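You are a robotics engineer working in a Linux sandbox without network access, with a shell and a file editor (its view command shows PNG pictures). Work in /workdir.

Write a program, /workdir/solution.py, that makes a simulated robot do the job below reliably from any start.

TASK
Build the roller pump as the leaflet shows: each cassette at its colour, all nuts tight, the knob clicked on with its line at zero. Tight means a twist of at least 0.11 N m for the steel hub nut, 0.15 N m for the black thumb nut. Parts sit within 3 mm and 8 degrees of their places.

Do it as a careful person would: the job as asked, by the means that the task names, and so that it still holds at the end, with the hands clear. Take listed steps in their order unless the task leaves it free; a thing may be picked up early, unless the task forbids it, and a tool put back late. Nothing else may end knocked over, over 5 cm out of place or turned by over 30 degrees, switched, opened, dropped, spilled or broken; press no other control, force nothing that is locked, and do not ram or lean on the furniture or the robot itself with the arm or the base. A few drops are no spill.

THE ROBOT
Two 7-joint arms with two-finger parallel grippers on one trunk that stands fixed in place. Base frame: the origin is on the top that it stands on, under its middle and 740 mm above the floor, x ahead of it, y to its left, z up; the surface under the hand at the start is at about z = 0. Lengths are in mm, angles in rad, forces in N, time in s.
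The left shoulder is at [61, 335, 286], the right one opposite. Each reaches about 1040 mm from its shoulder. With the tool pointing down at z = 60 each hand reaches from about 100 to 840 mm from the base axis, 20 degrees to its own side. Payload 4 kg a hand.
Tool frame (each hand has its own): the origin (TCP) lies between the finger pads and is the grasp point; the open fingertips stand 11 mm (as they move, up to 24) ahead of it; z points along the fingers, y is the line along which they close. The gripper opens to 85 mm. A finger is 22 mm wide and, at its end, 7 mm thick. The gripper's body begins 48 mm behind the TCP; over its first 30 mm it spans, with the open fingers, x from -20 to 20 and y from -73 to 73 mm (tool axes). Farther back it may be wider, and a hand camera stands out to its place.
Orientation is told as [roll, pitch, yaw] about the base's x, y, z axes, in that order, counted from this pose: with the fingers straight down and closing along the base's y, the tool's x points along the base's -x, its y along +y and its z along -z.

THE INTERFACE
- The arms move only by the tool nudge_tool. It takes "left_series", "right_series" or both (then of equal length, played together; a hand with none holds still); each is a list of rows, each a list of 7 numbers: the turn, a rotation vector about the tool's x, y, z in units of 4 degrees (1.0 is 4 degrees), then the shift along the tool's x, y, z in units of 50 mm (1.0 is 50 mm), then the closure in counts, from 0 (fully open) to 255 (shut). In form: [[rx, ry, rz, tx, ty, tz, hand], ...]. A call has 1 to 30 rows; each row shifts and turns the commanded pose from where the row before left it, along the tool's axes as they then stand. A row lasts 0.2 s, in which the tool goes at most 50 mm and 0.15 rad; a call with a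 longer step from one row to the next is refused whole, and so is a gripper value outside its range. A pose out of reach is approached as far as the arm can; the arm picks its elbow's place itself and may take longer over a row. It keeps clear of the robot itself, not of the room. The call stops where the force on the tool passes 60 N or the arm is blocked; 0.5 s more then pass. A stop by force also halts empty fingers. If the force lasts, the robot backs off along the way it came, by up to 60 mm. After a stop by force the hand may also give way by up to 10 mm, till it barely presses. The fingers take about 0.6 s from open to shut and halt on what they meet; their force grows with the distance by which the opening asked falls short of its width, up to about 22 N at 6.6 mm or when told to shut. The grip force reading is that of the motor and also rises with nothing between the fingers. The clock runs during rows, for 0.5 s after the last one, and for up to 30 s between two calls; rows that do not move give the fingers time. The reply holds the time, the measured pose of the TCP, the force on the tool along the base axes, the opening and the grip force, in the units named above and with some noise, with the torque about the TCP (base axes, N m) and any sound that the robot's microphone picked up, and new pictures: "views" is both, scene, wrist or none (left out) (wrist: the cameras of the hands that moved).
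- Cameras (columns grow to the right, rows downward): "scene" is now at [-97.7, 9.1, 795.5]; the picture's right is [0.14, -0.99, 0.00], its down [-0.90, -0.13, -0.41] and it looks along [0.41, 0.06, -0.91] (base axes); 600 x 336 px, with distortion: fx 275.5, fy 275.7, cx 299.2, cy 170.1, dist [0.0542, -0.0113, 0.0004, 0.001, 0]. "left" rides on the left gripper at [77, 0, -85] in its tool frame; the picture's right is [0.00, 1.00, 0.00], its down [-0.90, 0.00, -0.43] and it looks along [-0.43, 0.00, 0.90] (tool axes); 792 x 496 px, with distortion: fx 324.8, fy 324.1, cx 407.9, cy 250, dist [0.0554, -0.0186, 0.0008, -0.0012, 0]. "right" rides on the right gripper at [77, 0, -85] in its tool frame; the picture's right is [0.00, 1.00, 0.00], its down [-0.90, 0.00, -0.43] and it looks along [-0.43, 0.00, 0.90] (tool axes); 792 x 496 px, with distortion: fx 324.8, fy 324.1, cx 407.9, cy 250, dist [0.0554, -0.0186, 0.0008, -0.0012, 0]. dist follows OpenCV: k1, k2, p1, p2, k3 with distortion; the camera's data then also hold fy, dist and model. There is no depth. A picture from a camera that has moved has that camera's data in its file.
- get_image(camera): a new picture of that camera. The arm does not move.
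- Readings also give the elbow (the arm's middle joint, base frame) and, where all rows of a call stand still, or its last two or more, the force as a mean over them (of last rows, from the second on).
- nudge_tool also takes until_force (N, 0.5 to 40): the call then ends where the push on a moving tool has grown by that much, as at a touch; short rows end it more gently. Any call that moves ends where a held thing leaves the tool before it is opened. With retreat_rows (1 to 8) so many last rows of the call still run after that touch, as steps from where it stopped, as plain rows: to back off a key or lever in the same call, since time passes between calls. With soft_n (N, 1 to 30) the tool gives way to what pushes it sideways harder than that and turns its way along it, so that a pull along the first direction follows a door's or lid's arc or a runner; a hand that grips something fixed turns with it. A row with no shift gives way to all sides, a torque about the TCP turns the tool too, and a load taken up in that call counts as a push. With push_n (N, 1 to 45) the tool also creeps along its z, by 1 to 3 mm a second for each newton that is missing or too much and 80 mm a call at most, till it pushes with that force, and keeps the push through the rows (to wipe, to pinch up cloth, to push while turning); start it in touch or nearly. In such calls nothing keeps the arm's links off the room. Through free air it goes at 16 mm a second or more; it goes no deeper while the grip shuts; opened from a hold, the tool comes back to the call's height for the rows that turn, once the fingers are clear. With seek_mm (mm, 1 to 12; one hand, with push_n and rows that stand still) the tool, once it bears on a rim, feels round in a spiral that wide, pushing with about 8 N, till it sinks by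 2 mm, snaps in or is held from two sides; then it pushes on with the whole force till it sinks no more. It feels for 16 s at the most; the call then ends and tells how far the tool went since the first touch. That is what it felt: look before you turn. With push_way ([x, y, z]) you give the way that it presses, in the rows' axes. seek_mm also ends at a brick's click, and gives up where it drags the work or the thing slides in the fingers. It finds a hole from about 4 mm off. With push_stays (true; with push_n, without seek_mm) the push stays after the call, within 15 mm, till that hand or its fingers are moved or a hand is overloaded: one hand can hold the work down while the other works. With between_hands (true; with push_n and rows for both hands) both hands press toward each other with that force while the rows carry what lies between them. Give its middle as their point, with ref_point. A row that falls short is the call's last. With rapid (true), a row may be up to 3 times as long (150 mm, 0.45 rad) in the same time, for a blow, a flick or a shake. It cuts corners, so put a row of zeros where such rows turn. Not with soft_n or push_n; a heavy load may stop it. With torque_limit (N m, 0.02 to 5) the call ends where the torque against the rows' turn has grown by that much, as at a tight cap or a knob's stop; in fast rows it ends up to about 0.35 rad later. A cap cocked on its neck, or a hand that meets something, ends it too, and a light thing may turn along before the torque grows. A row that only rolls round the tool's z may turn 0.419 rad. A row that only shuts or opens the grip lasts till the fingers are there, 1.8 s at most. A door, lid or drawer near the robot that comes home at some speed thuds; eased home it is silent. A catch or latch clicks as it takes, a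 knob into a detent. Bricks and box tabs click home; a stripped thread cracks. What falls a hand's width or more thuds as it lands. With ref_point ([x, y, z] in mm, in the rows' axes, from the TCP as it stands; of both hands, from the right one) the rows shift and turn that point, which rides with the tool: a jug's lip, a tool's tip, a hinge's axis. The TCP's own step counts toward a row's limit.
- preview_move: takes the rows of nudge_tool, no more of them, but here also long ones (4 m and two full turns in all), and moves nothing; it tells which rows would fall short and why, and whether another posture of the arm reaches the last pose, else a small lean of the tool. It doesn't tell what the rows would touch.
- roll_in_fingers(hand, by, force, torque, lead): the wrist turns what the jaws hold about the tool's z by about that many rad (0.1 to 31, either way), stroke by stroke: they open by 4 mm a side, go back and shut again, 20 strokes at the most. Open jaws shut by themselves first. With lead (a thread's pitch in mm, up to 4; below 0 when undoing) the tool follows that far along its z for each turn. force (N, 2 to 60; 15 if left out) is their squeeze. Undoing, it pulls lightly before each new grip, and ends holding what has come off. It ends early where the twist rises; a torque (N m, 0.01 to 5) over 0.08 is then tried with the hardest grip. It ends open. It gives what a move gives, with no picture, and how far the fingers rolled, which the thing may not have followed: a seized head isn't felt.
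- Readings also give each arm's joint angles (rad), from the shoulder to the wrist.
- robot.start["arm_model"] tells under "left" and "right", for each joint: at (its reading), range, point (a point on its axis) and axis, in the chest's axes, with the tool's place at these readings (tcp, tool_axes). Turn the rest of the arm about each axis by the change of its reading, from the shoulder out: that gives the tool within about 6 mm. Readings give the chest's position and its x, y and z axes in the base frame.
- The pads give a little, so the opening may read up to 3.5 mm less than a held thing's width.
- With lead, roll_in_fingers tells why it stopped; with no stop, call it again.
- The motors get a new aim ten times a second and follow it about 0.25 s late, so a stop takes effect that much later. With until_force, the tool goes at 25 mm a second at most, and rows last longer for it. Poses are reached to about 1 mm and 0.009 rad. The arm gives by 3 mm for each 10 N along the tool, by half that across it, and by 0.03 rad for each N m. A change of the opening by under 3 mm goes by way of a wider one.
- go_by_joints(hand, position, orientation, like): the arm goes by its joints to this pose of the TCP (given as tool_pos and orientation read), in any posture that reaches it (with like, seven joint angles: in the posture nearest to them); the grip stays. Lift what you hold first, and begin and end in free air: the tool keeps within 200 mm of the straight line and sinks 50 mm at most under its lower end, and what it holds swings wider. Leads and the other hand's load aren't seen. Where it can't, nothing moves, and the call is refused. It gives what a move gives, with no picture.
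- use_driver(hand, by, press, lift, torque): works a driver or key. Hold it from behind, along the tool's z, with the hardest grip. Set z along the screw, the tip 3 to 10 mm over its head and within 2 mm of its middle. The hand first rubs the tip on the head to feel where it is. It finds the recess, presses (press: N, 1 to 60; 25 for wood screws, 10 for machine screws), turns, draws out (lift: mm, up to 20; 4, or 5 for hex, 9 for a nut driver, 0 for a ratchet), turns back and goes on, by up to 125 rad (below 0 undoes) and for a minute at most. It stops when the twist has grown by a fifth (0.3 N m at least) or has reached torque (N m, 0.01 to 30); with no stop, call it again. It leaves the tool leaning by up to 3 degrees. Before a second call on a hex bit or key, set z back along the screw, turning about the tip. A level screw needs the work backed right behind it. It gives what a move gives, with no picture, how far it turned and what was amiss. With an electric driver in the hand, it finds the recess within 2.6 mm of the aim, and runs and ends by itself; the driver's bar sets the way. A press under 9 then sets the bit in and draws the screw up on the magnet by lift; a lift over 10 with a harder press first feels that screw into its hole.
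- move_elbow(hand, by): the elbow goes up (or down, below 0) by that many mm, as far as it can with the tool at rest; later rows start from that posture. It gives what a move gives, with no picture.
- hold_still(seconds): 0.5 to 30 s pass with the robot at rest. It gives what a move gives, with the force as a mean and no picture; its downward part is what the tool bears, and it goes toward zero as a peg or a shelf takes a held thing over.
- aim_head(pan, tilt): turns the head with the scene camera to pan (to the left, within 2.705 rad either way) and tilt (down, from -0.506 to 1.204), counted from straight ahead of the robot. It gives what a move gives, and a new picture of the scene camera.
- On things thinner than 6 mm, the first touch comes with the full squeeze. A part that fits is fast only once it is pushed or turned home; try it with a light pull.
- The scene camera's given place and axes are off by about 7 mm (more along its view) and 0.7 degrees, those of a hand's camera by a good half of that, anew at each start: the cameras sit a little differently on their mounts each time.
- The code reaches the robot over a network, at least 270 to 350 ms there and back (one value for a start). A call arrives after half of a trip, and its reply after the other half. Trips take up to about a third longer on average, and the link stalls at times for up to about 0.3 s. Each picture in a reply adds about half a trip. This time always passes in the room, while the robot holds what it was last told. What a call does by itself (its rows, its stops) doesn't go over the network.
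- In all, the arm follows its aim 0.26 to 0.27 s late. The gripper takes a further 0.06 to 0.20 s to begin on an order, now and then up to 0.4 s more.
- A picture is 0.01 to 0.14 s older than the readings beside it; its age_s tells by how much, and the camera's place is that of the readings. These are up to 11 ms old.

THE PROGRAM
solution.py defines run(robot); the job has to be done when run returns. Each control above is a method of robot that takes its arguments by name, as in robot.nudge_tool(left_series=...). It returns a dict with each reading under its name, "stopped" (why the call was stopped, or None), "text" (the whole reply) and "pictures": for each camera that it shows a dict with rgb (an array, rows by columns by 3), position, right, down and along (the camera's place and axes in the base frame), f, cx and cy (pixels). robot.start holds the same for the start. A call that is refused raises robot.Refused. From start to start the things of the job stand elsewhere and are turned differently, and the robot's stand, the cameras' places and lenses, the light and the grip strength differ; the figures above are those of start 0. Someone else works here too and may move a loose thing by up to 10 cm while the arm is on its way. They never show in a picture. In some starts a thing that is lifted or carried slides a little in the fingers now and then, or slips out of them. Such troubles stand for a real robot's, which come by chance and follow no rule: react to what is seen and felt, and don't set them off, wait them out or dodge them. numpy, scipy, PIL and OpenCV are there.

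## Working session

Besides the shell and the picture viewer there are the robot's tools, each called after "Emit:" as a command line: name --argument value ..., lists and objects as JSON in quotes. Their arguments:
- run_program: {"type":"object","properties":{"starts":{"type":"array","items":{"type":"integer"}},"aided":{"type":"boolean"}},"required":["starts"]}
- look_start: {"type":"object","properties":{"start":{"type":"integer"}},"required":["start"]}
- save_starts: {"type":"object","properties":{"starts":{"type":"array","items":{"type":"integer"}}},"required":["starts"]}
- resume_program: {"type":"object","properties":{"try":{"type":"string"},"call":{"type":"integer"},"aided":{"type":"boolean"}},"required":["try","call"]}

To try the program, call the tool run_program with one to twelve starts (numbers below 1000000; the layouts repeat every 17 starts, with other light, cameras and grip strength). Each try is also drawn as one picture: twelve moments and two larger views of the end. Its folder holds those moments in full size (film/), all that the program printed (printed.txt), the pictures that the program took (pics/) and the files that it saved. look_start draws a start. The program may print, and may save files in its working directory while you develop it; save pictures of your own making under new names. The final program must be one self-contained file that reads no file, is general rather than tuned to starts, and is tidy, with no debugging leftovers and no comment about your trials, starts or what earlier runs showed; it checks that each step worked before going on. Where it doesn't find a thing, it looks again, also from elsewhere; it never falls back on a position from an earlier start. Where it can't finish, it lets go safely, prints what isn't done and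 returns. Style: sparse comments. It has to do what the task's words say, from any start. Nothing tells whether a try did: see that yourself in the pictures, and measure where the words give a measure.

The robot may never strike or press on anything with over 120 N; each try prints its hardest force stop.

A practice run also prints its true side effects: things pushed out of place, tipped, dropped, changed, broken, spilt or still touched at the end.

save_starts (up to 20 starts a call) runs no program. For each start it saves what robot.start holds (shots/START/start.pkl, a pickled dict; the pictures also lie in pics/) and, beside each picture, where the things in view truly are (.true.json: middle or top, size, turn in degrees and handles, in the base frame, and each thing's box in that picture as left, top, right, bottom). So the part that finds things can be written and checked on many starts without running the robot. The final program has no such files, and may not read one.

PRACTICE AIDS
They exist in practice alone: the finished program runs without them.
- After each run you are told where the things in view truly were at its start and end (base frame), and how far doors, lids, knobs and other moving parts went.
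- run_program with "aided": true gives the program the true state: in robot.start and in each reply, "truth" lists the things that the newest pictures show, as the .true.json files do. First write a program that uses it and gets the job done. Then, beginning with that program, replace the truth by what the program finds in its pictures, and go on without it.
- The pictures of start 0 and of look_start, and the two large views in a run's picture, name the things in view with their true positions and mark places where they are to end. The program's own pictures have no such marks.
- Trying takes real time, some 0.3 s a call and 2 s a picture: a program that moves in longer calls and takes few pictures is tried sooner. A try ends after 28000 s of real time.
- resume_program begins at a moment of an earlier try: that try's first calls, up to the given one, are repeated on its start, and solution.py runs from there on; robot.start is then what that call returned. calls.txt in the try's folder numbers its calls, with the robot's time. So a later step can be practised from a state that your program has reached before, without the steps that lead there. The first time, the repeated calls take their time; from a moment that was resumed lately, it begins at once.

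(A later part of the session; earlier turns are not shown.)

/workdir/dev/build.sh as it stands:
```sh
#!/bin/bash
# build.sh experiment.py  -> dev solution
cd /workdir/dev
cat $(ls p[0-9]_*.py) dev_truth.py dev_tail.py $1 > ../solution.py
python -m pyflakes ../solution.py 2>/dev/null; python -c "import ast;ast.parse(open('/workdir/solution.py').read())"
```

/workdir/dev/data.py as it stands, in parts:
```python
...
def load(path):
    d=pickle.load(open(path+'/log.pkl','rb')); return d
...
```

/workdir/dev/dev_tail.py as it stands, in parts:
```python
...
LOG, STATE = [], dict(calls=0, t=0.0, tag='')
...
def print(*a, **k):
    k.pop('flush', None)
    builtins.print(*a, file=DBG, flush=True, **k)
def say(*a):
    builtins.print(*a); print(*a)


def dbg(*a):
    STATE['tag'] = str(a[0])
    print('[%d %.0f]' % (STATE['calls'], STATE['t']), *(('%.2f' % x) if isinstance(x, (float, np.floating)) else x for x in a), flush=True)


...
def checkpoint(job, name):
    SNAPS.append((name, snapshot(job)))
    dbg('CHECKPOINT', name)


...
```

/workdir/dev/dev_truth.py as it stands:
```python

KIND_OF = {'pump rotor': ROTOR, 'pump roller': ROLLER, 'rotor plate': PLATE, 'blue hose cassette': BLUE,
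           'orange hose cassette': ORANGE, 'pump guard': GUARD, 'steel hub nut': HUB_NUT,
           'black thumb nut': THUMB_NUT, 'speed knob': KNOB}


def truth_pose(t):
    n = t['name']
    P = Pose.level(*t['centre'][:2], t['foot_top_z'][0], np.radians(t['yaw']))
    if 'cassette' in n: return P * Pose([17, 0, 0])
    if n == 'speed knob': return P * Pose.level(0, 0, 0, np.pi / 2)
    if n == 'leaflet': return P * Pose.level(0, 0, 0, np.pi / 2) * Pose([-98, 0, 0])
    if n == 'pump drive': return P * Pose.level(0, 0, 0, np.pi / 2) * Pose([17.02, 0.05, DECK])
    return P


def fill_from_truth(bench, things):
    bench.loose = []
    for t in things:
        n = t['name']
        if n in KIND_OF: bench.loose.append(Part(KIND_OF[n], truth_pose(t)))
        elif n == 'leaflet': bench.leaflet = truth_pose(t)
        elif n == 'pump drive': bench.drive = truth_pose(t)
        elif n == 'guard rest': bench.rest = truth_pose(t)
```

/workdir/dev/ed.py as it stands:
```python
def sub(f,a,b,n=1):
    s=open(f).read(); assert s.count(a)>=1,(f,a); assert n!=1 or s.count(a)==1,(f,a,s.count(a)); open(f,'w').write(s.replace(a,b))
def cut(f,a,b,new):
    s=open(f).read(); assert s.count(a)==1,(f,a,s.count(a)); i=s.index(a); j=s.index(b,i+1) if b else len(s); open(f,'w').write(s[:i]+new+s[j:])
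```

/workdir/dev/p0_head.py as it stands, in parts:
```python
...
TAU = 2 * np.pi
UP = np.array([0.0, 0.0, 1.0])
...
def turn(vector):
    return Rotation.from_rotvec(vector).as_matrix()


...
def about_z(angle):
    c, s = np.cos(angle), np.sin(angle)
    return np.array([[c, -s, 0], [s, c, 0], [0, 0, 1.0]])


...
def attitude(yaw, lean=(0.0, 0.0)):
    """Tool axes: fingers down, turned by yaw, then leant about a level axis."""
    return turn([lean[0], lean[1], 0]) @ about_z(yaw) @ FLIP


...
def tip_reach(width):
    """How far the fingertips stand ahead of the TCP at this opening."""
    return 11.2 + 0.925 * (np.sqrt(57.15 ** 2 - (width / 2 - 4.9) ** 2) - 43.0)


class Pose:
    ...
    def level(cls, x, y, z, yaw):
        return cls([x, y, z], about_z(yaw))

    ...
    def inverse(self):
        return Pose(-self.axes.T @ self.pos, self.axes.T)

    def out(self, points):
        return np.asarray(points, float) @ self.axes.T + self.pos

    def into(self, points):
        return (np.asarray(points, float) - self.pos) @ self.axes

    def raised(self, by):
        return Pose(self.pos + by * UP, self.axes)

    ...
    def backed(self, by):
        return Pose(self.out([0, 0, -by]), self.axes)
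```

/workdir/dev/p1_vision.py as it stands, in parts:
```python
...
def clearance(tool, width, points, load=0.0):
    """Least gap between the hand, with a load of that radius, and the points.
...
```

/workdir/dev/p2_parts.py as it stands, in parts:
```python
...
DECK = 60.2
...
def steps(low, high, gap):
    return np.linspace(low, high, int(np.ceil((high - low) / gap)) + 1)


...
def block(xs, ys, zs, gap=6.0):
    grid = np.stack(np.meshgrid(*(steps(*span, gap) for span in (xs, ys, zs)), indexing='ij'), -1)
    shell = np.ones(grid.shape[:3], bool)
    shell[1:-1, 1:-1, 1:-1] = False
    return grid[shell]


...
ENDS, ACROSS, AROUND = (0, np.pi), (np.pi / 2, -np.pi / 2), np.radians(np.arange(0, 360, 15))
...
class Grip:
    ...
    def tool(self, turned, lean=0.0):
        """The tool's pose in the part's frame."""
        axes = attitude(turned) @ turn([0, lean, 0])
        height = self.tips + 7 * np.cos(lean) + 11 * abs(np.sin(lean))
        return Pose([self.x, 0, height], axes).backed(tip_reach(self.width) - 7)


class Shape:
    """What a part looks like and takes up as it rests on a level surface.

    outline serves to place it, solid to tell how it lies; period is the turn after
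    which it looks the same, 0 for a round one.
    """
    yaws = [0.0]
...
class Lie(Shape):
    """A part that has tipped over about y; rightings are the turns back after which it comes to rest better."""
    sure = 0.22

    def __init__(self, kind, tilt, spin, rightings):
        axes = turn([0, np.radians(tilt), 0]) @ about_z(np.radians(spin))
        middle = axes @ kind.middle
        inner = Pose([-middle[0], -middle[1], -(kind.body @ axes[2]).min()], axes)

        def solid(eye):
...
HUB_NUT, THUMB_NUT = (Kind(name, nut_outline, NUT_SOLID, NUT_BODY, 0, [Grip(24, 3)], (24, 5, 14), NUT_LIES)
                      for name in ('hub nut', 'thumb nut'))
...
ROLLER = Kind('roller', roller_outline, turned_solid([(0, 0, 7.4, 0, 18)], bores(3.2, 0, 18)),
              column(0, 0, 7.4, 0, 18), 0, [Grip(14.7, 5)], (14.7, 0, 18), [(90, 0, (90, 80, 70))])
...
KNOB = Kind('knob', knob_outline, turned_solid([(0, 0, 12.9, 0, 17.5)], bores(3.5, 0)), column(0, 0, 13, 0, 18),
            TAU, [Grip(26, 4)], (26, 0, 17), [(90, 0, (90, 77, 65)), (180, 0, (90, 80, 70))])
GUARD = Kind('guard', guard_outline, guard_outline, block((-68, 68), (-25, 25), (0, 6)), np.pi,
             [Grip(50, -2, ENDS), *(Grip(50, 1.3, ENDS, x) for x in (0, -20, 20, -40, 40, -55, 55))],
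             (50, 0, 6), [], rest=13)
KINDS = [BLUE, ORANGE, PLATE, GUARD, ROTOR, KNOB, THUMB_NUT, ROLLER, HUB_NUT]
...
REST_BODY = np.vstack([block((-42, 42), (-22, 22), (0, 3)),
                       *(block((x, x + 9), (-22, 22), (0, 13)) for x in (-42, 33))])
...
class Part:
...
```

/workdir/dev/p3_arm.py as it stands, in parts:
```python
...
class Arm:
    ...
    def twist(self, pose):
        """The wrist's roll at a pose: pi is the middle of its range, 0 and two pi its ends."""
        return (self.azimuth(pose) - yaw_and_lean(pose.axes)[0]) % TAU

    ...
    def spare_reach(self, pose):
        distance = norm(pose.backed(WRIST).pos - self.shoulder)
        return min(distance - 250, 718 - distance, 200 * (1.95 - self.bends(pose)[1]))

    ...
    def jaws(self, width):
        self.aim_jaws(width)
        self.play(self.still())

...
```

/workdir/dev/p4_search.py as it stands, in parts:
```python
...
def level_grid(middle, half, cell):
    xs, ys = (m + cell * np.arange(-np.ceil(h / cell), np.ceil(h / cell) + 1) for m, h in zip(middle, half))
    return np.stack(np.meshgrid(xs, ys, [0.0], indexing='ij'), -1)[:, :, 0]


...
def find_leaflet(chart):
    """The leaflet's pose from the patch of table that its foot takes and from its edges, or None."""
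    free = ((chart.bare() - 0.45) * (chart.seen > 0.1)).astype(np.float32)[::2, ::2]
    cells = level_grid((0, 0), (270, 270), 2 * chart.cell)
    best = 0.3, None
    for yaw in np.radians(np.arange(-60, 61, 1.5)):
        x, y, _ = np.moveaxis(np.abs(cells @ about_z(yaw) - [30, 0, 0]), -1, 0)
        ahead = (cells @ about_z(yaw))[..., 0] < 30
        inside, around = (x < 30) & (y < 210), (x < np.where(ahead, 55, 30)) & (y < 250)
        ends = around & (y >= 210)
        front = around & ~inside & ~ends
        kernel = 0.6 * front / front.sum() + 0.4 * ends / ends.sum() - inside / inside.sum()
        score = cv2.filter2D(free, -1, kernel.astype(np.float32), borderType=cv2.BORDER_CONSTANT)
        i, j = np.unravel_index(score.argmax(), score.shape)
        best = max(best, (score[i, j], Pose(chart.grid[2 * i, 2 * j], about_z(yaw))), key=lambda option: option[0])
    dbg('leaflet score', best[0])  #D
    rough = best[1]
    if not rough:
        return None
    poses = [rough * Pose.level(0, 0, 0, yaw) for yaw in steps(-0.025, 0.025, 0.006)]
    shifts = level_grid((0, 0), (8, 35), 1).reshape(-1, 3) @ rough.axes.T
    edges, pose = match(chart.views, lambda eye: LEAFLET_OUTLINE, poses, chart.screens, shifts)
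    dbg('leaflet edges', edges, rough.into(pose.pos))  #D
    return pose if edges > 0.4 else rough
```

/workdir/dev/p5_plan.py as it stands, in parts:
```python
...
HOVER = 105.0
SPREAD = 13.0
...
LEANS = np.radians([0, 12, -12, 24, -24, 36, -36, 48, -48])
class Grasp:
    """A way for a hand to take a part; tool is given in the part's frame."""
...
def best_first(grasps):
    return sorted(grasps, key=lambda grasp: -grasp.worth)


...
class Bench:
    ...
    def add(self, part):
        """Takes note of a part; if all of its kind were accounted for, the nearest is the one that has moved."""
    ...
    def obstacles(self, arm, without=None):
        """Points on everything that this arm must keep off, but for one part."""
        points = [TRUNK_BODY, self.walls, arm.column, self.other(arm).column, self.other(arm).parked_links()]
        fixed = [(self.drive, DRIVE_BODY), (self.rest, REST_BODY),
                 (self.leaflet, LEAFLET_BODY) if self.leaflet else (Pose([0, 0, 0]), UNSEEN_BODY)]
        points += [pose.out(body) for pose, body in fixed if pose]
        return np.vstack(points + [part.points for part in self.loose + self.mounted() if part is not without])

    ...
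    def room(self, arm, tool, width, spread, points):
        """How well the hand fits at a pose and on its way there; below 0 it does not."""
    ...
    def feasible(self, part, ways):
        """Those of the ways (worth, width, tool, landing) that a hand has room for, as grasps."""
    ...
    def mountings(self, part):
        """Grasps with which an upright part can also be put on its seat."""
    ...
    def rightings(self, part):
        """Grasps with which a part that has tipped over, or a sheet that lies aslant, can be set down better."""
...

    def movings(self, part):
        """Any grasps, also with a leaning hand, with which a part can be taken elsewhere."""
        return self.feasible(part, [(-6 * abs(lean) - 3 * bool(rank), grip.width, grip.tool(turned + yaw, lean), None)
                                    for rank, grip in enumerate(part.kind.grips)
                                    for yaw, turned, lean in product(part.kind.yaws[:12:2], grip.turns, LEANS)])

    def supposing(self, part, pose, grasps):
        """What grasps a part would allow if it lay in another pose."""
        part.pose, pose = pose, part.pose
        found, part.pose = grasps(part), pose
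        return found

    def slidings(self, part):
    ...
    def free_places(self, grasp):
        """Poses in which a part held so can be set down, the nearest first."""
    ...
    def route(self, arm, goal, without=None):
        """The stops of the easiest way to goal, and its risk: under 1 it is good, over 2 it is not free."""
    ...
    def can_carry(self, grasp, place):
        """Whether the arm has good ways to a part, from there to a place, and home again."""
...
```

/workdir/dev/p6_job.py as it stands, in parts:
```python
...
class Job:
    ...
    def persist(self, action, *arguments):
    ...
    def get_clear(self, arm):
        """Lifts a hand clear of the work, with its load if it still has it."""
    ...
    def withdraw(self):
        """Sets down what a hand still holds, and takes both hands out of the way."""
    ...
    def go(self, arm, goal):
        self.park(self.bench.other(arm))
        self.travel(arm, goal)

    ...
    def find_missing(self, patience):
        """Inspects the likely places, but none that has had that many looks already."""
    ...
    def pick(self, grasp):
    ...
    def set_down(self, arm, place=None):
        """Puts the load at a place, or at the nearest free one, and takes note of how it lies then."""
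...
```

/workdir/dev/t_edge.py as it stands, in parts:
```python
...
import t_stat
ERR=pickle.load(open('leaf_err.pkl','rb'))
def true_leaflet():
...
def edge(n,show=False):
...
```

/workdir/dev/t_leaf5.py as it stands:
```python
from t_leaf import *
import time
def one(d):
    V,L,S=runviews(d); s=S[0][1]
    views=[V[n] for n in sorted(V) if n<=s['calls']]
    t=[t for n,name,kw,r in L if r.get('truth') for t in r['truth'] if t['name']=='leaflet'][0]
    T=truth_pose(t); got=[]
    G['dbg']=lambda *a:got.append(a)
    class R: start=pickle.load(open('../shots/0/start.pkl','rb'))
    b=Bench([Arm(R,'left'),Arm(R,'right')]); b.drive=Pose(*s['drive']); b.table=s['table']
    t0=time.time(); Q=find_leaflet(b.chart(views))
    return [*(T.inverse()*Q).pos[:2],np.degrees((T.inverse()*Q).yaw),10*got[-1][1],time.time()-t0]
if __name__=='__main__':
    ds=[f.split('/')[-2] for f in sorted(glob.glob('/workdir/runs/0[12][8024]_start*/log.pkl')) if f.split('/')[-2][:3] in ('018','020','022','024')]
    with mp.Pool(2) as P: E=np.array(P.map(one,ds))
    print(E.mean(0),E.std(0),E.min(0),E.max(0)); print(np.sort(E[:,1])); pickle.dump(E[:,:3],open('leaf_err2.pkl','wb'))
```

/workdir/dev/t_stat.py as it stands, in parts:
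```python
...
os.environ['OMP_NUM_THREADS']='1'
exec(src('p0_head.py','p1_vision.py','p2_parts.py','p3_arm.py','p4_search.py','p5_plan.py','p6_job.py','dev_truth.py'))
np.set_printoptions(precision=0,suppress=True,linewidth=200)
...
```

```bash
cd /workdir/dev; export OMP_NUM_THREADS=1 OPENBLAS_NUM_THREADS=1; python - <<'EOF'
from ed import *
sub('p4_search.py','steps(-0.025, 0.025, 0.006)','steps(-0.05, 0.05, 0.005)')
sub('p4_search.py','level_grid((0, 0), (8, 35), 1)','level_grid((0, 0), (12, 35), 1)')
cut('p5_plan.py','    def movings(self, part):','    def supposing(','''    def movings(self, part):
        """Any grasps, also with a leaning hand, with which a part can be taken elsewhere."""
        kind, ways = part.kind, []
        for (rank, grip), yaw, lean in product(enumerate(kind.grips), kind.yaws[:12:2], LEANS):
            for turned in np.add(grip.turns, yaw):
                worth = -6 * abs(lean) - 3 * bool(rank)
                ways.append((worth, grip.width, grip.tool(turned, lean), None))
                if 0 < abs(lean) < 0.7 and kind.radius < 20:
                    ways.append((worth - 8, grip.width, grip.flush(turned, lean, kind.body), None))
        return self.feasible(part, ways)

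''')
sub('p2_parts.py','''        return Pose([self.x, 0, height], axes).backed(tip_reach(self.width) - 7)
''','''        return Pose([self.x, 0, height], axes).backed(tip_reach(self.width) - 7)

    def flush(self, turned, lean, body):
        """A low, leaning pose in which the pads end short of the part's far side."""
        tool = self.tool(turned, lean).raised(1.5 - self.tips)
        ahead = np.sign(lean) * attitude(turned)[:, 0]
        corner = tool.out([11 * np.sign(lean), 0, tip_reach(self.width)])
        return Pose(tool.pos - np.clip((corner @ ahead) - (body @ ahead).max() + 1.5, 0, 7) * ahead, tool.axes)
''')
EOF
python t_leaf5.py; sed -i "s/leaf_err.pkl/leaf_err2.pkl/" t_edge.py; timeout 520 python t_edge.py 8 11 21 31 34 35 37 64 69 73 78 79 81 92 94 95 96 97 101 102 105 106 107 108 109 110 112 113 115 121 125 126
```

```text
[ 0.4 -0.5  0.2  6.6  1.5] [0.6 0.8 0.3 0.5 0.8] [-0.7 -2.7 -0.5  5.2  1.3] [1.5 0.7 0.6 7.5 6.6]
[-2.7 -2.4 -2.4 -1.9 -1.3 -1.3 -1.1 -0.8 -0.8 -0.7 -0.7 -0.7 -0.6 -0.6 -0.5 -0.4 -0.4 -0.4 -0.4 -0.4 -0.4 -0.4 -0.3 -0.3 -0.3 -0.3 -0.2 -0.1 -0.1 -0.1 -0.  -0.   0.1  0.1  0.1  0.3  0.3  0.7  0.7]
(8, True, 'leaflet', 'knob', 0, array([133., 227.]), ['l:move knob0'], 2)
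(11, True, 'leaflet', 'roller', 0, array([ 31., 219.]), ['l:move roller0'], 2)
(21, True, 'leaflet', 'roller', 1, array([129., 225.]), ['l:turn roller1'], 1)
(31, True, 'leaflet', 'thumb nut', 3, array([  27., -224.]), ['r:move thumb nut3', 'r:turn thumb nut3', 'r:move thumb nut2', 'r:turn thumb nut2'], 9)
(34, True, 'drive', 'roller', 0, array([ 278., -110.]), ['r:move roller0'], 2)
(35, True, 'drive', 'roller', 0, array([236.,   9.]), ['l:move roller0'], 2)
(37, True, 'drive', 'roller', 1, array([286.,  91.]), ['r:move roller1', 'l:turn roller1'], 3)
(64, True, 'leaflet', 'thumb nut', 3, array([ 105., -224.]), ['r:turn thumb nut3', 'r:move thumb nut2', 'r:move thumb nut2', 'r:turn thumb nut2'], 10)
(69, True, 'leaflet', 'roller', 1, array([183., 222.]), ['r:turn roller1'], 2)
(73, True, 'leaflet', 'knob', 1, array([145., 227.]), ['r:turn knob1'], 2)
(78, True, 'leaflet', 'knob', 1, array([135., 225.]), ['l:move knob1', 'l:turn knob1'], 2)
(79, True, 'leaflet', 'roller', 1, array([ 44., 220.]), ['l:move roller1', 'r:turn roller1'], 2)
(81, True, 'base', 'roller', 0, array([108., 302.]), ['l:move roller0'], 1)
(92, False, 'base', 'hub nut', 2, array([  44., -275.]), ['FAIL'], 10)
(94, True, 'base', 'roller', 0, array([ 73., 274.]), ['l:move roller0'], 1)
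(95, True, 'base', 'hub nut', 2, array([  80., -274.]), ['r:move hub nut2', 'l:turn hub nut2'], 2)
(96, False, 'trunk', 'knob', 2, array([26., 60.]), ['FAIL'], 59)
(97, True, 'trunk', 'roller', 1, array([58., 25.]), ['l:move roller1', 'l:turn roller1'], 2)
(101, True, 'trunk', 'roller', 1, array([ 58., -17.]), ['l:move roller1', 'l:turn roller1'], 3)
(102, True, 'trunk', 'hub nut', 0, array([63., 20.]), ['l:move hub nut0'], 1)
(105, True, 'trunk', 'roller', 1, array([44., 43.]), ['r:move roller1', 'l:turn roller1'], 2)
(106, True, 'trunk', 'thumb nut', 3, array([ -1., -64.]), ['l:move thumb nut3', 'l:turn thumb nut3', 'l:turn thumb nut2'], 11)
(107, True, 'trunk', 'roller', 1, array([43., 46.]), ['r:move roller1', 'r:turn roller1'], 2)
(108, True, 'trunk', 'roller', 1, array([52., 32.]), ['l:move roller1', 'r:turn roller1'], 3)
(109, False, 'trunk', 'thumb nut', 2, array([ 14., -60.]), ['FAIL'], 13)
(110, False, 'trunk', 'thumb nut', 3, array([ 41., -49.]), ['FAIL'], 59)
(112, True, 'drive', 'roller', 0, array([355.,  90.]), ['l:move roller0'], 2)
(113, True, 'drive', 'roller', 0, array([189.,  -1.]), ['r:move roller0'], 2)
(115, False, 'drive', 'thumb nut', 2, array([316., -92.]), ['FAIL'], 20)
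(121, True, 'drive', 'roller', 1, array([ 377., -111.]), ['r:move roller1', 'r:turn roller1'], 5)
(125, False, 'drive', 'hub nut', 3, array([132.,  -3.]), ['FAIL'], 72)
(126, True, 'drive', 'roller', 0, array([410., -34.]), ['r:move roller0'], 2)
leaflet 9 of 9
drive 7 of 9
parts 0 of 0
base 3 of 4
trunk 7 of 10
```

```bash
cd /workdir/dev; export OMP_NUM_THREADS=1 OPENBLAS_NUM_THREADS=1; cat > t_edge2.py <<'EOF'
from t_edge import *
np.set_printoptions(precision=1,suppress=True,linewidth=200)
for n in map(int,sys.argv[1:]):
    job,part,step=edge(n,True); b=job.bench; k=part.kind
    loc=b.drive.inverse()*part.pose
    print(n,k.name,'in drive',loc.pos,np.degrees(loc.yaw),'grips',[(round(g.width,1),round(g.tips,1),round(np.degrees(g.turns[0]))) for g in k.grips],'extent',b.drive.into(part.points).min(0),b.drive.into(part.points).max(0))
    res=[]
    for arm in job.arms:
        pts=b.obstacles(arm,part)
        for grip,yaw,lean in product(k.grips,k.yaws[:12:2],LEANS):
            for t in np.add(grip.turns,yaw):
                for fl,tool in enumerate([grip.tool(t,lean),grip.flush(t,lean,k.body)]):
                    g=part.pose*tool
                    res.append((round(b.room(arm,g,grip.width,SPREAD,pts),1),arm.name,round(grip.width),round(np.degrees(t)),round(np.degrees(lean)),fl,[round(float(clearance(g.backed(bk),w,pts)),1) for bk,w in ((0,grip.width+SPREAD),(0,grip.width),(45,grip.width+SPREAD),(HOVER,grip.width+SPREAD))]))
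    for r in sorted(res,key=lambda r:-r[0])[:3]: print('  ',*r)
    print('  movings',len(b.movings(part)),'rightings',len(b.rightings(part)))
EOF
python t_edge2.py 115 125 92 109 110 96
```

```text
115 thumb nut in drive [-23.7 -91.8 -60.2] 80.76337362783264 grips [(24, np.float64(2.9), 0), (np.float64(25.1), np.float64(2.9), 30), (np.float64(21.4), np.float64(2.9), 60), (np.float64(14.0), np.float64(2.9), 90), (np.float64(21.4), np.float64(2.9), 120), (np.float64(25.1), np.float64(2.9), 150)] extent [-35.8 -99.8 -60.2] [-10.9 -82.9 -36.4]
   -0.3 left 24 180 24 1 [1.7, 2.9, 17.9, 40.0]
   -0.3 left 24 0 -24 1 [1.7, 2.9, 17.9, 40.0]
   -0.3 right 24 180 24 1 [1.7, 2.9, 17.9, 40.0]
  movings 0 rightings 0
125 hub nut in drive [-108.4   -2.6  -60.2] -73.28125066085137 grips [(24, 1.5, 0), (np.float64(23.8), 1.5, 30), (np.float64(23.8), 1.5, 60), (np.float64(23.8), 1.5, 90), (np.float64(23.8), 1.5, 120), (np.float64(23.8), 1.5, 150)] extent [-120.7  -14.9  -60.2] [-96.1   9.7 -46.2]
   -0.9 left 24 210 -48 0 [-13.4, -13.4, -3.1, -1.0]
   -0.9 left 24 210 -48 0 [-13.4, -13.4, -3.1, -1.0]
   -0.9 left 24 210 -48 0 [-13.4, -13.4, -3.1, -1.0]
  movings 0 rightings 0
92 hub nut in drive [-295.7 -175.5  -60.2] 73.44136695310921 grips [(24, np.float64(2.9), 0), (np.float64(25.1), np.float64(2.9), 30), (np.float64(21.4), np.float64(2.9), 60), (np.float64(14.0), np.float64(2.9), 90), (np.float64(21.4), np.float64(2.9), 120), (np.float64(25.1), np.float64(2.9), 150)] extent [-307.6 -184.1  -60.2] [-282.3 -165.4  -36.4]
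   -0.3 right 24 180 -36 1 [0.0, 1.7, 22.9, 28.0]
   -0.6 right 25 210 -36 0 [-1.2, -1.2, -26.7, -61.0]
   -1.3 right 21 240 -36 1 [0.0, 0.0, 20.7, 17.3]
  movings 0 rightings 0
109 thumb nut in drive [-226.2  -60.3  -60.2] -98.88072878933576 grips [(24, np.float64(2.9), 0), (np.float64(25.1), np.float64(2.9), 30), (np.float64(21.4), np.float64(2.9), 60), (np.float64(14.0), np.float64(2.9), 90), (np.float64(21.4), np.float64(2.9), 120), (np.float64(25.1), np.float64(2.9), 150)] extent [-239.   -69.   -60.2] [-214.1  -52.3  -36.4]
   -0.2 right 21 240 24 0 [-55.4, -55.4, -42.8, -42.8]
   -0.2 right 21 240 24 1 [-54.4, -54.4, -43.1, -43.1]
   -0.3 left 25 30 0 0 [-29.5, -29.5, -29.8, -29.7]
  movings 0 rightings 0
110 thumb nut in drive [-298.9   51.3  -60.2] 143.1255159085282 grips [(24, 1.5, 0), (np.float64(23.8), 1.5, 30), (np.float64(23.8), 1.5, 60), (np.float64(23.8), 1.5, 90), (np.float64(23.8), 1.5, 120), (np.float64(23.8), 1.5, 150)] extent [-311.1   39.1  -60.2] [-286.7   63.5  -46.2]
   -0.0 left 24 330 -24 1 [2.0, 0.8, 18.4, 6.8]
   -0.1 left 24 0 -36 1 [2.4, 1.9, 11.3, 37.2]
   -0.1 left 24 330 -24 1 [1.9, 0.8, 18.4, 6.8]
  movings 0 rightings 0
96 knob in drive [-314.3   59.5  -60.2] -167.59712302074863 grips [(26, 1.5, 0), (np.float64(25.8), 1.5, 30), (np.float64(25.7), 1.5, 60), (np.float64(25.6), 1.5, 90), (np.float64(25.7), 1.5, 120), (np.float64(25.8), 1.5, 150)] extent [-326.9   46.6  -60.2] [-301.2   72.4  -42.2]
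   -0.2 right 26 300 24 0 [-5.0, -5.0, 3.0, 6.8]
   -0.2 right 26 300 24 0 [-5.0, -5.0, 2.9, 6.7]
   -0.2 right 26 300 24 0 [-5.0, -5.0, 2.9, 6.7]
  movings 0 rightings 2
```

```bash
cd /workdir/dev; sed -i 's/np.clip((corner @ ahead) - (body @ ahead).max() + 1.5, 0, 7)/np.clip(corner @ ahead - (body @ ahead).max() + 2, 0, 7)/' p2_parts.py; grep -n "np.clip(corner" p2_parts.py; cat x6.py; sed -n 275,297p ../runs/025_start215/calls.txt | tr '\n' ';'
```

```text
161:        return Pose(tool.pos - np.clip(corner @ ahead - (body @ ahead).max() + 2, 0, 7) * ahead, tool.axes)


def true_state(arm, kind, near):
    c = [x for x in arm.reply.get('truth') or [] if KIND_OF.get(x['name']) is kind]
    c.sort(key=lambda x: norm(np.subtract(x['centre'][:2], near[:2])))
    return c and (c[0]['centre'], c[0]['tilt'])


def experiment(robot):
    job = Job(robot)
    job.persist(job.survey)
    bench = job.bench
    rng = np.random.default_rng(int(robot.start['right_tool_pos'][0] * 10))
    checkpoint(job, 'surveyed')
    order = [ROLLER, HUB_NUT, KNOB, PLATE, THUMB_NUT, ROTOR, BLUE, GUARD]
    k0 = int(rng.integers(8))
    result = []
    inspect = job.inspect

    def told(guess):
        inspect(guess)
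        dbg('   truth', true_state(job.last_arm, guess.kind.upright, guess.pose.pos))
    job.inspect = told

    def mend():
        for _ in range(8):
            if bench.missing():
                job.find_missing(3)
                if bench.missing(): raise Stuck('not found')
            odd = [p for p in bench.loose if p.kind not in KINDS or (p.kind is GUARD and not bench.mountings(p))]
            if not odd: return
            if not any(chain(map(job.bring_out, odd + bench.beside(odd[0])), map(job.slide_out, odd))): raise Trouble('no hand can')
        raise Stuck('rounds')

    def step():
        for arm in job.arms:
            if arm.load: job.set_down(arm)
        mend()

    for kind in (order * 3)[k0:]:
        if STATE['t'] > 560: break
        ways = best_first(g for p in bench.loose if p.kind is kind for g in bench.mountings(p)[:1])
        if not ways: continue
        grasp, t0 = ways[0], STATE['t']
        arm = grasp.arm
        try:
            job.pick(grasp)
            if kind is not GUARD:
                held = Grasp(0, arm, Part(kind, arm.pose * arm.load.pose), arm.load.width, arm.load.pose.inverse())
                spot = next(bench.free_places(held)).pos
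                high = rng.uniform(70, 130)
                for yaw in rng.permutation(AROUND):
                    goal = Pose(spot + high * UP, attitude(yaw) @ turn([0, 1.35, 0]))
                    if (clearance(goal, 85, bench.obstacles(arm)) > 15 and arm.spare_reach(goal) > 20
                            and abs(arm.twist(goal) - np.pi) < 2.2 and bench.route(arm, goal)[1] < 1):
                        job.go(arm, goal)
                        break
            else:
                arm.move(Pose(arm.pose.out([rng.uniform(-40, 40), rng.uniform(-35, 35), 0]), arm.pose.axes))
            arm.jaws(arm.width + 14)
            arm.load = None
            job.get_clear(arm)
            dbg('DROPPED', kind.name, arm.pose.pos)
        except Trouble as e:
            dbg('trouble in setup', e)
            job.get_clear(arm)
        n0, t1 = STATE['calls'], STATE['t']
        try:
            job.persist(step)
            result.append('%s %.0fs' % (kind.name, STATE['t'] - t1))
            checkpoint(job, 'mended %d' % len(result))
        except Stuck as e:
            result.append('%s STUCK %s' % (kind.name, e))
            break
    say(result)
    job.withdraw()
275 535.1 s nudge_tool;276 538.7 s nudge_tool;277 539.8 s nudge_tool;278 541.3 s nudge_tool;279 542.4 s nudge_tool;280 544.5 s nudge_tool;281 546.0 s nudge_tool;282 547.0 s nudge_tool;283 549.1 s nudge_tool;284 550.3 s nudge_tool;285 551.5 s nudge_tool;286 552.8 s nudge_tool;287 554.5 s nudge_tool;288 557.3 s nudge_tool;289 558.4 s nudge_tool;290 562.4 s nudge_tool;291 563.5 s nudge_tool;292 566.0 s move_elbow;293 569.6 s nudge_tool;294 572.4 s move_elbow;295 573.5 s nudge_tool;296 575.1 s move_elbow;297 576.3 s nudge_tool;
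```

```bash
cd /workdir/dev; python - <<'EOF'
s=open('x6.py').read()
head=s[:s.index("    order = [ROLLER")]
mid=s[s.index("    result = []"):s.index("    for kind in (order * 3)")].replace("(p.kind is GUARD and not bench.mountings(p))","(p.kind.upright is STATE.get('kind') and min(gap(p), 99) < 12)")
open('x10.py','w').write(head+'''    order = [ROLLER, HUB_NUT, ROLLER, KNOB, THUMB_NUT]
    k0 = int(rng.integers(5))
    fixed = cKDTree(np.vstack([bench.drive.out(block((-92, 58), (-80, 80), (-DECK, 0), 2)),
                               bench.leaflet.out(block((2, 192), (-211, 211), (0, 4), 2))]))

    def gap(p): return fixed.query(p.points)[0].min()
'''+mid+'''
    def tip(kind):
        grasp = best_first(g for p in bench.loose if p.kind is kind for g in bench.mountings(p)[:1])[0]
        arm = grasp.arm
        job.pick(grasp)
        held = Grasp(0, arm, Part(kind, arm.pose * arm.load.pose), arm.load.width, arm.load.pose.inverse())
        spot = next(bench.free_places(held)).pos
        for yaw in rng.permutation(AROUND):
            goal = Pose(spot + rng.uniform(65, 90) * UP, attitude(yaw) @ turn([0, 1.35, 0]))
            if (clearance(goal, 85, bench.obstacles(arm)) > 15 and arm.spare_reach(goal) > 20
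                    and abs(arm.twist(goal) - np.pi) < 2.2 and bench.route(arm, goal)[1] < 1):
                job.go(arm, goal)
                break
        arm.jaws(arm.width + 14)
        arm.load = None
        job.get_clear(arm)
        job.find_missing(3)

    def stage(part):
        others = cKDTree(np.vstack([p.points for p in bench.loose if p is not part] + [bench.rest.out(REST_BODY)]))
        for attempt in range(40):
            where = rng.choice(['drive', 'drive', 'leaflet'])
            if where == 'drive':
                way = bench.drive.axes @ about_z(rng.uniform(0, TAU))[0]
                at = bench.drive.out([-17, 0, 0]) + 150 * way
            else:
                side = rng.choice([-1, 1])
                way, at = side * bench.leaflet.axes[:, 1], bench.leaflet.out([rng.uniform(20, 170), side * 260, 0])
            there, stop = Part(part.kind, Pose.level(*at[:2], 0, rng.uniform(0, TAU))), rng.uniform(2.5, 4.5)
            for _ in range(12):
                there.pose = Pose(there.pose.pos - (gap(there) - stop) * way, there.pose.axes)
            if others.query(there.points)[0].min() < 30: continue
            for g in bench.supposing(part, there.pose, bench.movings)[:6]:
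                if bench.room(g.arm, g.goal, g.width, SPREAD, bench.obstacles(g.arm, part)) > 0 and bench.can_carry(g, there.pose):
                    dbg('STAGING', where, there.pose.pos, stop)
                    job.pick(g)
                    job.set_down(g.arm, there.pose)
                    return where
        return None

    for kind in (order * 3)[k0:]:
        if STATE['t'] > 600: break
        STATE['kind'] = kind
        where = lie = None
        try:
            if rng.random() < 0.65: tip(kind)
            parts = sorted((p for p in bench.loose if p.kind.upright is kind), key=lambda p: (p.kind in KINDS, -min(len(bench.mountings(p)), 1)))
            if parts:
                lie = kind.lies.index(parts[0].kind)
                where = stage(parts[0])
                dbg('STAGED', kind.name, lie, where, [round(gap(p), 1) for p in bench.loose if p.kind.upright is kind])
        except Trouble as e:
            dbg('trouble in setup', e)
            job.get_clear(job.last_arm)
        t1 = STATE['t']
        try:
            job.persist(step)
            result.append('%s%s %s %.0fs' % (kind.name, lie, where, STATE['t'] - t1))
            checkpoint(job, 'mended %d' % len(result))
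        except Stuck as e:
            result.append('%s%s %s STUCK %s' % (kind.name, lie, where, e))
            break
    say(result)
    job.withdraw()
''')
open('x11.py','w').write('''

def experiment(robot):
    robot.start = {**robot.start, 'arm_model': pickle.load(open('/workdir/shots/11/start.pkl', 'rb'))['arm_model']}
    job = Job(robot)
    bench = job.bench
    for seat in bench.seats[:6]: seat.filled = True
    job.persist(job.survey)
    checkpoint(job, 'surveyed')
    dbg('loose', [(p.kind.name, p.pose.pos) for p in bench.loose])
    try:
        job.persist(job.mount, bench.steps[3])
    except Stuck as stuck:
        say('Stuck:', stuck)
    job.withdraw()
    say('open:', [s.kind.name for s in job.bench.seats if not s.filled])
''')
EOF
./build.sh x11.py
```

```text
(no output)
```

Emit:
resume_program --try "025_start215" --call 291 --aided true

```text
start 215: the program ran to its end; ended at 568 s after 2 calls; force stops 0; side effects: none; picture: runs/026_start215/film.png
truly, at the start (base frame, mm): pump rotor middle [198.0, 301.0, 16.0], turned 92.0 degrees; pump roller middle [117.0, 66.0, 9.0], turned -86.0 degrees; pump roller middle [321.0, 229.0, 9.0], turned 176.0 degrees; pump roller middle [247.0, 182.0, 9.0], turned -123.0 degrees; pump roller middle [369.0, 273.0, 9.0], turned -154.0 degrees; rotor plate middle [369.0, 118.0, 7.0], turned -3.0 degrees; blue hose cassette middle [162.0, -93.0, 18.0], turned 89.0 degrees; orange hose cassette middle [198.0, -397.0, 18.0], turned 169.0 degrees; pump guard middle [309.0, -236.0, 16.0], turned -62.0 degrees; steel hub nut middle [428.0, 202.0, 7.0], turned -173.0 degrees; black thumb nut middle [191.0, -284.0, 7.0], turned 117.0 degrees; black thumb nut middle [361.0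, -344.0, 7.0], turned -82.0 degrees; speed knob middle [475.0, 267.0, 9.0], turned 160.0 degrees; pump drive middle [323.0, -50.0, 54.0], turned -90.0 degrees; leaflet middle [560.0, -71.0, 133.0], turned -78.0 degrees; guard rest middle [309.0, -236.0, 7.0], turned -62.0 degrees
truly, at the end (base frame, mm): pump rotor middle [340.0, -50.0, 77.0], turned 1.0 degrees; pump roller middle [341.0, -71.0, 79.0], turned -110.0 degrees; pump roller middle [361.0, -49.0, 79.0], turned -170.0 degrees; rotor plate middle [340.0, -50.0, 96.0], turned -88.0 degrees; blue hose cassette middle [162.0, -93.0, 18.0], turned 89.0 degrees; orange hose cassette middle [198.0, -397.0, 18.0], turned 169.0 degrees; pump guard middle [309.0, -236.0, 16.0], turned -62.0 degrees; steel hub nut middle [569.0, 162.0, 7.0], turned -18.0 degrees; black thumb nut middle [191.0, -284.0, 7.0], turned 117.0 degrees; black thumb nut middle [361.0, -344.0, 7.0], turned -82.0 degrees; speed knob middle [475.0, 267.0, 9.0], turned 160.0 degrees; leaflet middle [560.0, -71.0, 133.0], turned -78.0 degrees
olution.py", line 1270, in mounted
    return [Part(seat.kind, self.place_of(seat)) for seat in self.seats if seat.filled]
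                            ~~~~~~~~~~~~~^^^^^^
  File "solution.py", line 1264, in place_of
    return self.drive * Pose.level(0, 0, 0, turned) * seat.pose
           ~~~~~~~~~~~^~~~~~~~~~~~~~~~~~~~~~~~~~~~~
TypeError: unsupported operand type(s) for *: 'NoneType' and 'Pose'
```

```bash
cd /workdir/dev; python - <<'EOF'
from ed import *
sub('x11.py','''    for seat in bench.seats[:6]: seat.filled = True
    job.persist(job.survey)
''','''    stock = bench.take_stock

    def take_stock(views):
        for seat in bench.seats[:6]: seat.filled = True
        stock(views)
    bench.take_stock = take_stock
    job.persist(job.survey)
''')
EOF
./build.sh x11.py
```

```text
(no output)
```

Emit:
resume_program --try "025_start215" --call 291 --aided true

```text
start 215: the program ran to its end; ended at 1149 s after 192 calls; force stops 0; side effects: none; picture: runs/027_start215/film.png
truly, at the start (base frame, mm): pump rotor middle [198.0, 301.0, 16.0], turned 92.0 degrees; pump roller middle [117.0, 66.0, 9.0], turned -86.0 degrees; pump roller middle [321.0, 229.0, 9.0], turned 176.0 degrees; pump roller middle [247.0, 182.0, 9.0], turned -123.0 degrees; pump roller middle [369.0, 273.0, 9.0], turned -154.0 degrees; rotor plate middle [369.0, 118.0, 7.0], turned -3.0 degrees; blue hose cassette middle [162.0, -93.0, 18.0], turned 89.0 degrees; orange hose cassette middle [198.0, -397.0, 18.0], turned 169.0 degrees; pump guard middle [309.0, -236.0, 16.0], turned -62.0 degrees; steel hub nut middle [428.0, 202.0, 7.0], turned -173.0 degrees; black thumb nut middle [191.0, -284.0, 7.0], turned 117.0 degrees; black thumb nut middle [361.0, -344.0, 7.0], turned -82.0 degrees; speed knob middle [475.0, 267.0, 9.0], turned 160.0 degrees; pump drive middle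 [323.0, -50.0, 54.0], turned -90.0 degrees; leaflet middle [560.0, -71.0, 133.0], turned -78.0 degrees; guard rest middle [309.0, -236.0, 7.0], turned -62.0 degrees
truly, at the end (base frame, mm): pump rotor middle [340.0, -50.0, 77.0], turned 1.0 degrees; pump roller middle [341.0, -71.0, 79.0], turned -110.0 degrees; pump roller middle [361.0, -49.0, 79.0], turned -170.0 degrees; rotor plate middle [340.0, -50.0, 96.0], turned -88.0 degrees; blue hose cassette middle [162.0, -93.0, 18.0], turned 89.0 degrees; orange hose cassette middle [198.0, -397.0, 18.0], turned 169.0 degrees; pump guard middle [309.0, -236.0, 16.0], turned -62.0 degrees; steel hub nut middle [340.0, -50.0, 110.0], turned 173.0 degrees; black thumb nut middle [191.0, -284.0, 7.0], turned 117.0 degrees; black thumb nut middle [361.0, -344.0, 7.0], turned -82.0 degrees; speed knob middle [475.0, 267.0, 9.0], turned 160.0 degrees; leaflet middle [560.0, -71.0, 133.0], turned -78.0 degrees
open: ['blue cassette', 'orange cassette', 'guard', 'thumb nut', 'thumb nut', 'knob']
```

```bash
cd /workdir/dev; grep -v "in hand\|held\|move_elbow" ../runs/027_start215/dbg.txt | cut -c1-150 | head -70
```

```text
[17 609] leaflet score 0.80
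[17 609] leaflet edges 0.60 [-5. -1.  0.]
[32 647] calibrated [ 2.99 -0.5  -0.    4.32 -2.89 -6.33 -0.    0.   -0.    0.94  1.98 -3.43  0.01  0.    0.  ] 0.97
[32 647] calibrated [ 2.99 -0.47  0.    4.42 -3.08 -6.29 -0.    0.   -0.    0.8   1.76 -3.54  0.01  0.   -0.  ] 0.98
[32 647] leaflet score 0.70
[32 647] leaflet edges 0.73 [-0. -1.  0.]
[34 656] still missing ['hub nut']
[36 663] still missing ['hub nut']
[38 669] still missing ['hub nut']
[40 674] still missing ['hub nut']
[44 684] still missing ['hub nut']
[46 691] still missing ['hub nut']
[48 697] still missing ['hub nut']
[50 704] still missing ['hub nut']
[52 709] still missing ['hub nut']
[52 709] CHECKPOINT surveyed
[52 709] loose [('blue cassette', array([161.86, -76.02,   0.  ])), ('orange cassette', array([ 181.9 , -393.27,   -0.  ])), ('guard', array([ 309.36,
[52 709] pick hub nut 0 [566.31 164.67  -0.  ] left 2.48 24 [-34.77  -9.32] 257.53
[55 722] sight [ 2.62 -0.99  0.  ] -0.00 0.72 0.82
[57 724] close [-0.07 -0.69 -0.  ] 0.00 0.88
[60 729] shut 24.50 [-0.92  0.97  0.7 ] [ 0.15 -0.27  2.47]
[61 731]   at left [562.2 191.7  65.4] [-34.67 -10.09] 0.00 [1.6 1.6 1.4]
[68 748] suspect hub nut [574.24 163.22  -0.  ]
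[74 760] inspected hub nut hub nut 3 [575.04 165.59  -0.  ] -0.00 0.66 0.54 True
[75 761] pick hub nut 3 [575.04 165.59  -0.  ] left 9.05 24 [-72.   0.] 286.07
[77 768] sight [0.2  0.17 0.  ] -0.00 0.49 0.12
[79 772] close [-0.16 -0.25  0.  ] -0.00 0.67
   <80 nudge_tool> stopped in row 3 (left hand): the force on the tool changed by as much as was asked; the commanded pose now lies on the row's line,
Trying again: the fingers met something at the hub nut
[80 774]   at left [575.5 201.4  24.7] [-72.02  -0.42] 37.70 [-0.4 -0.2  0.4]
[84 780] pick hub nut 3 [575.08 165.51  -0.  ] left 0.97 24 [-72.   0.] 286.06
[86 787] sight [0.09 0.28 0.  ] -0.00 0.48 0.12
[88 789] close [-0.09 -0.05  0.  ] -0.00 0.67
   <89 nudge_tool> stopped in row 3 (left hand): the force on the tool changed by as much as was asked; the commanded pose now lies on the row's line,
Trying again: the fingers met something at the hub nut
[89 791]   at left [575.5 201.   24.6] [-71.91   0.3 ] 37.60 [-0.7 -0.1  1.2]
[93 797] pick hub nut 3 [575.08 165.74  -0.  ] left 3.63 24 [-46.77 -26.99] 249.59
[95 804] sight [-0.42 -0.28  0.  ] -0.00 0.61 0.33
[97 807] close [ 0.48 -0.12 -0.  ] 0.00 0.60
[101 812] shut 24.20 [-0.39  0.08  0.26] [-0.08  0.06 -0.08]
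   <107 nudge_tool> stopped in row 7 (left hand): the force on the tool changed by as much as was asked; the commanded pose now lies on the row's line
[107 825] set down [575.   225.    11.82] [2.19 0.34 0.72] [-0.7  0.3  0.4]
[116 841] inspected hub nut hub nut 2 [584.86 230.68  -0.  ] -105.40 0.49 0.65 True
[117 844] pick hub nut 2 [584.86 230.68  -0.  ] left 7.51 24 [-0.  0.] 94.40
[119 848] sight [-0.19  0.01 -0.  ] 0.29 0.43 0.53
[121 850] close [-0.11  0.39 -0.  ] 0.09 0.64
[125 856] shut 24.10 [-0.25 -0.02  0.94] [0.12 0.04 0.2 ]
   <130 nudge_tool> stopped in row 8 (left hand): the force on the tool changed by as much as was asked; the commanded pose now lies on the row's line
[130 866] set down [575. 225.   0.] [-0.28 -0.77  0.11] [-0.6  0.7  0.9]
[136 878] inspected hub nut hub nut 2 [575.72 224.22  -0.  ] -165.43 0.51 0.68 True
[136 878] pick hub nut 2 [575.72 224.22  -0.  ] left 6.79 24 [  4.53 -17.42] 327.54
[140 892] sight [-0.42 -0.13 -0.  ] 0.47 0.39 0.01
[142 894] close [ 0.41 -0.77 -0.  ] -4.03 0.70
[147 901] shut 24.10 [ 0.02  0.4  -0.01] [0.1  0.36 0.16]
   <156 nudge_tool> stopped in row 4 (left hand): the force on the tool changed by as much as was asked; the commanded pose now lies on the row's line
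[156 918] set down [350.   150.     7.42] [0.03 1.33 5.33] [-0.6  0.  -0.3]
[162 931]   upright 0.57 0.89
[162 931] inspected hub nut hub nut 0 [353.28 163.21  -0.  ] 0.00 0.62 0.89 True
[163 934] pick hub nut 0 [353.28 163.21  -0.  ] left 14.47 24 [-0. -0.] 195.36
[165 939] sight [ 0.18 -0.22  0.  ] -0.00 0.49 0.87
[167 942] close [-0.52  0.23  0.  ] -0.00 0.82
[171 947] shut 23.90 [-0.14 -0.18  0.32] [-0.03  0.13 -0.08]
[174 953] drive [ 0.15  0.24 -0.  ] 0.03 0.81
   <182 nudge_tool> stopped in row 3 (left hand): the force on the tool changed by as much as was asked; the commanded pose now lies on the row's line
[182 963] felt [-0.15 -0.14  7.7 ] [0.5 0.8 0. ]
[183 966] started [ 0.05 -0.24  5.6 ] [-0.1  0.8  2.6]
   <187 roll_in_fingers> fingers rolled: 12.566 | strokes: 6
[187 1028] rolled [-0.52 -0.54 24.8 ] [ 0.1   0.03 -0.37] 36.10
   <188 roll_in_fingers> fingers rolled: 12.566 | strokes: 6
[188 1088] rolled [ 0.18 -0.64 22.9 ] [-0.02  0.14  0.05] 37.30
```

```bash
cd /workdir; ls; ls dev | head -100; md5sum solution.py dev/final_v1.py; wc -l dev/p*.py dev/final_v1.py; cat dev/final.sh dev/build.sh
```

```text
dev
pics
runs
shots
solution.py
start0
tab.py
a1.py
a10.py
a11.py
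a2.py
a3.py
a4.py
a5.py
a6.py
a7.py
a8.py
a9.py
b1.py
b10.py
b11.py
b2.py
b3.py
b4.py
b5.py
b6.py
b7.py
b8.py
b9.py
build.sh
c1.py
cal006.pkl
cal1.py
cal2.py
calcache.pkl
cases.pkl
d1.py
d2.py
d3.py
d4.py
d5.py
data.py
dbg.txt
dev_tail.py
dev_truth.py
e1.py
e2.py
e3.py
e4.py
ed.py
ex1.py
ex2.py
ex3.py
ex4.py
ex5.py
final.sh
final_v1.py
fk.py
layouts.pkl
leaf_err.pkl
leaf_err2.pkl
lib0.py
lib1.py
m1.py
m2.py
m3.py
m4.py
m5.py
m6.py
m7.py
meas1.py
meas2.py
mock.py
mont.py
moves.pkl
old
old13
old15
old18
old20
old22
old_p6_job.txt
p0_head.py
p1_vision.py
p2_parts.py
p3_arm.py
p4_search.py
p5_plan.py
p6_job.py
prof.py
s1.py
s2.py
s3.py
s4.py
s5.py
s6.py
t_edge.py
t_edge2.py
t_fk.py
t_geo.py
t_geo2.py
t_geo3.py
t_hand.py
t_id.py
t_leaf.py
t_leaf2.py
b26724fc42ffeeaa3f394f52915c6cb4  solution.py
c1581937d23e774c8b737dc62f3b1324  dev/final_v1.py
    97 dev/p0_head.py
   263 dev/p1_vision.py
   336 dev/p2_parts.py
   232 dev/p3_arm.py
   283 dev/p4_search.py
   348 dev/p5_plan.py
   565 dev/p6_job.py
     5 dev/prof.py
  2070 dev/final_v1.py
  4199 total
#!/bin/bash
cd /workdir/dev
cat $(ls p[0-9]_*.py) | grep -v '#D$' > ../solution.py
python -m pyflakes ../solution.py; python -c "import ast;ast.parse(open('/workdir/solution.py').read())"
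#!/bin/bash
# build.sh experiment.py  -> dev solution
cd /workdir/dev
cat $(ls p[0-9]_*.py) dev_truth.py dev_tail.py $1 > ../solution.py
python -m pyflakes ../solution.py 2>/dev/null; python -c "import ast;ast.parse(open('/workdir/solution.py').read())"
```

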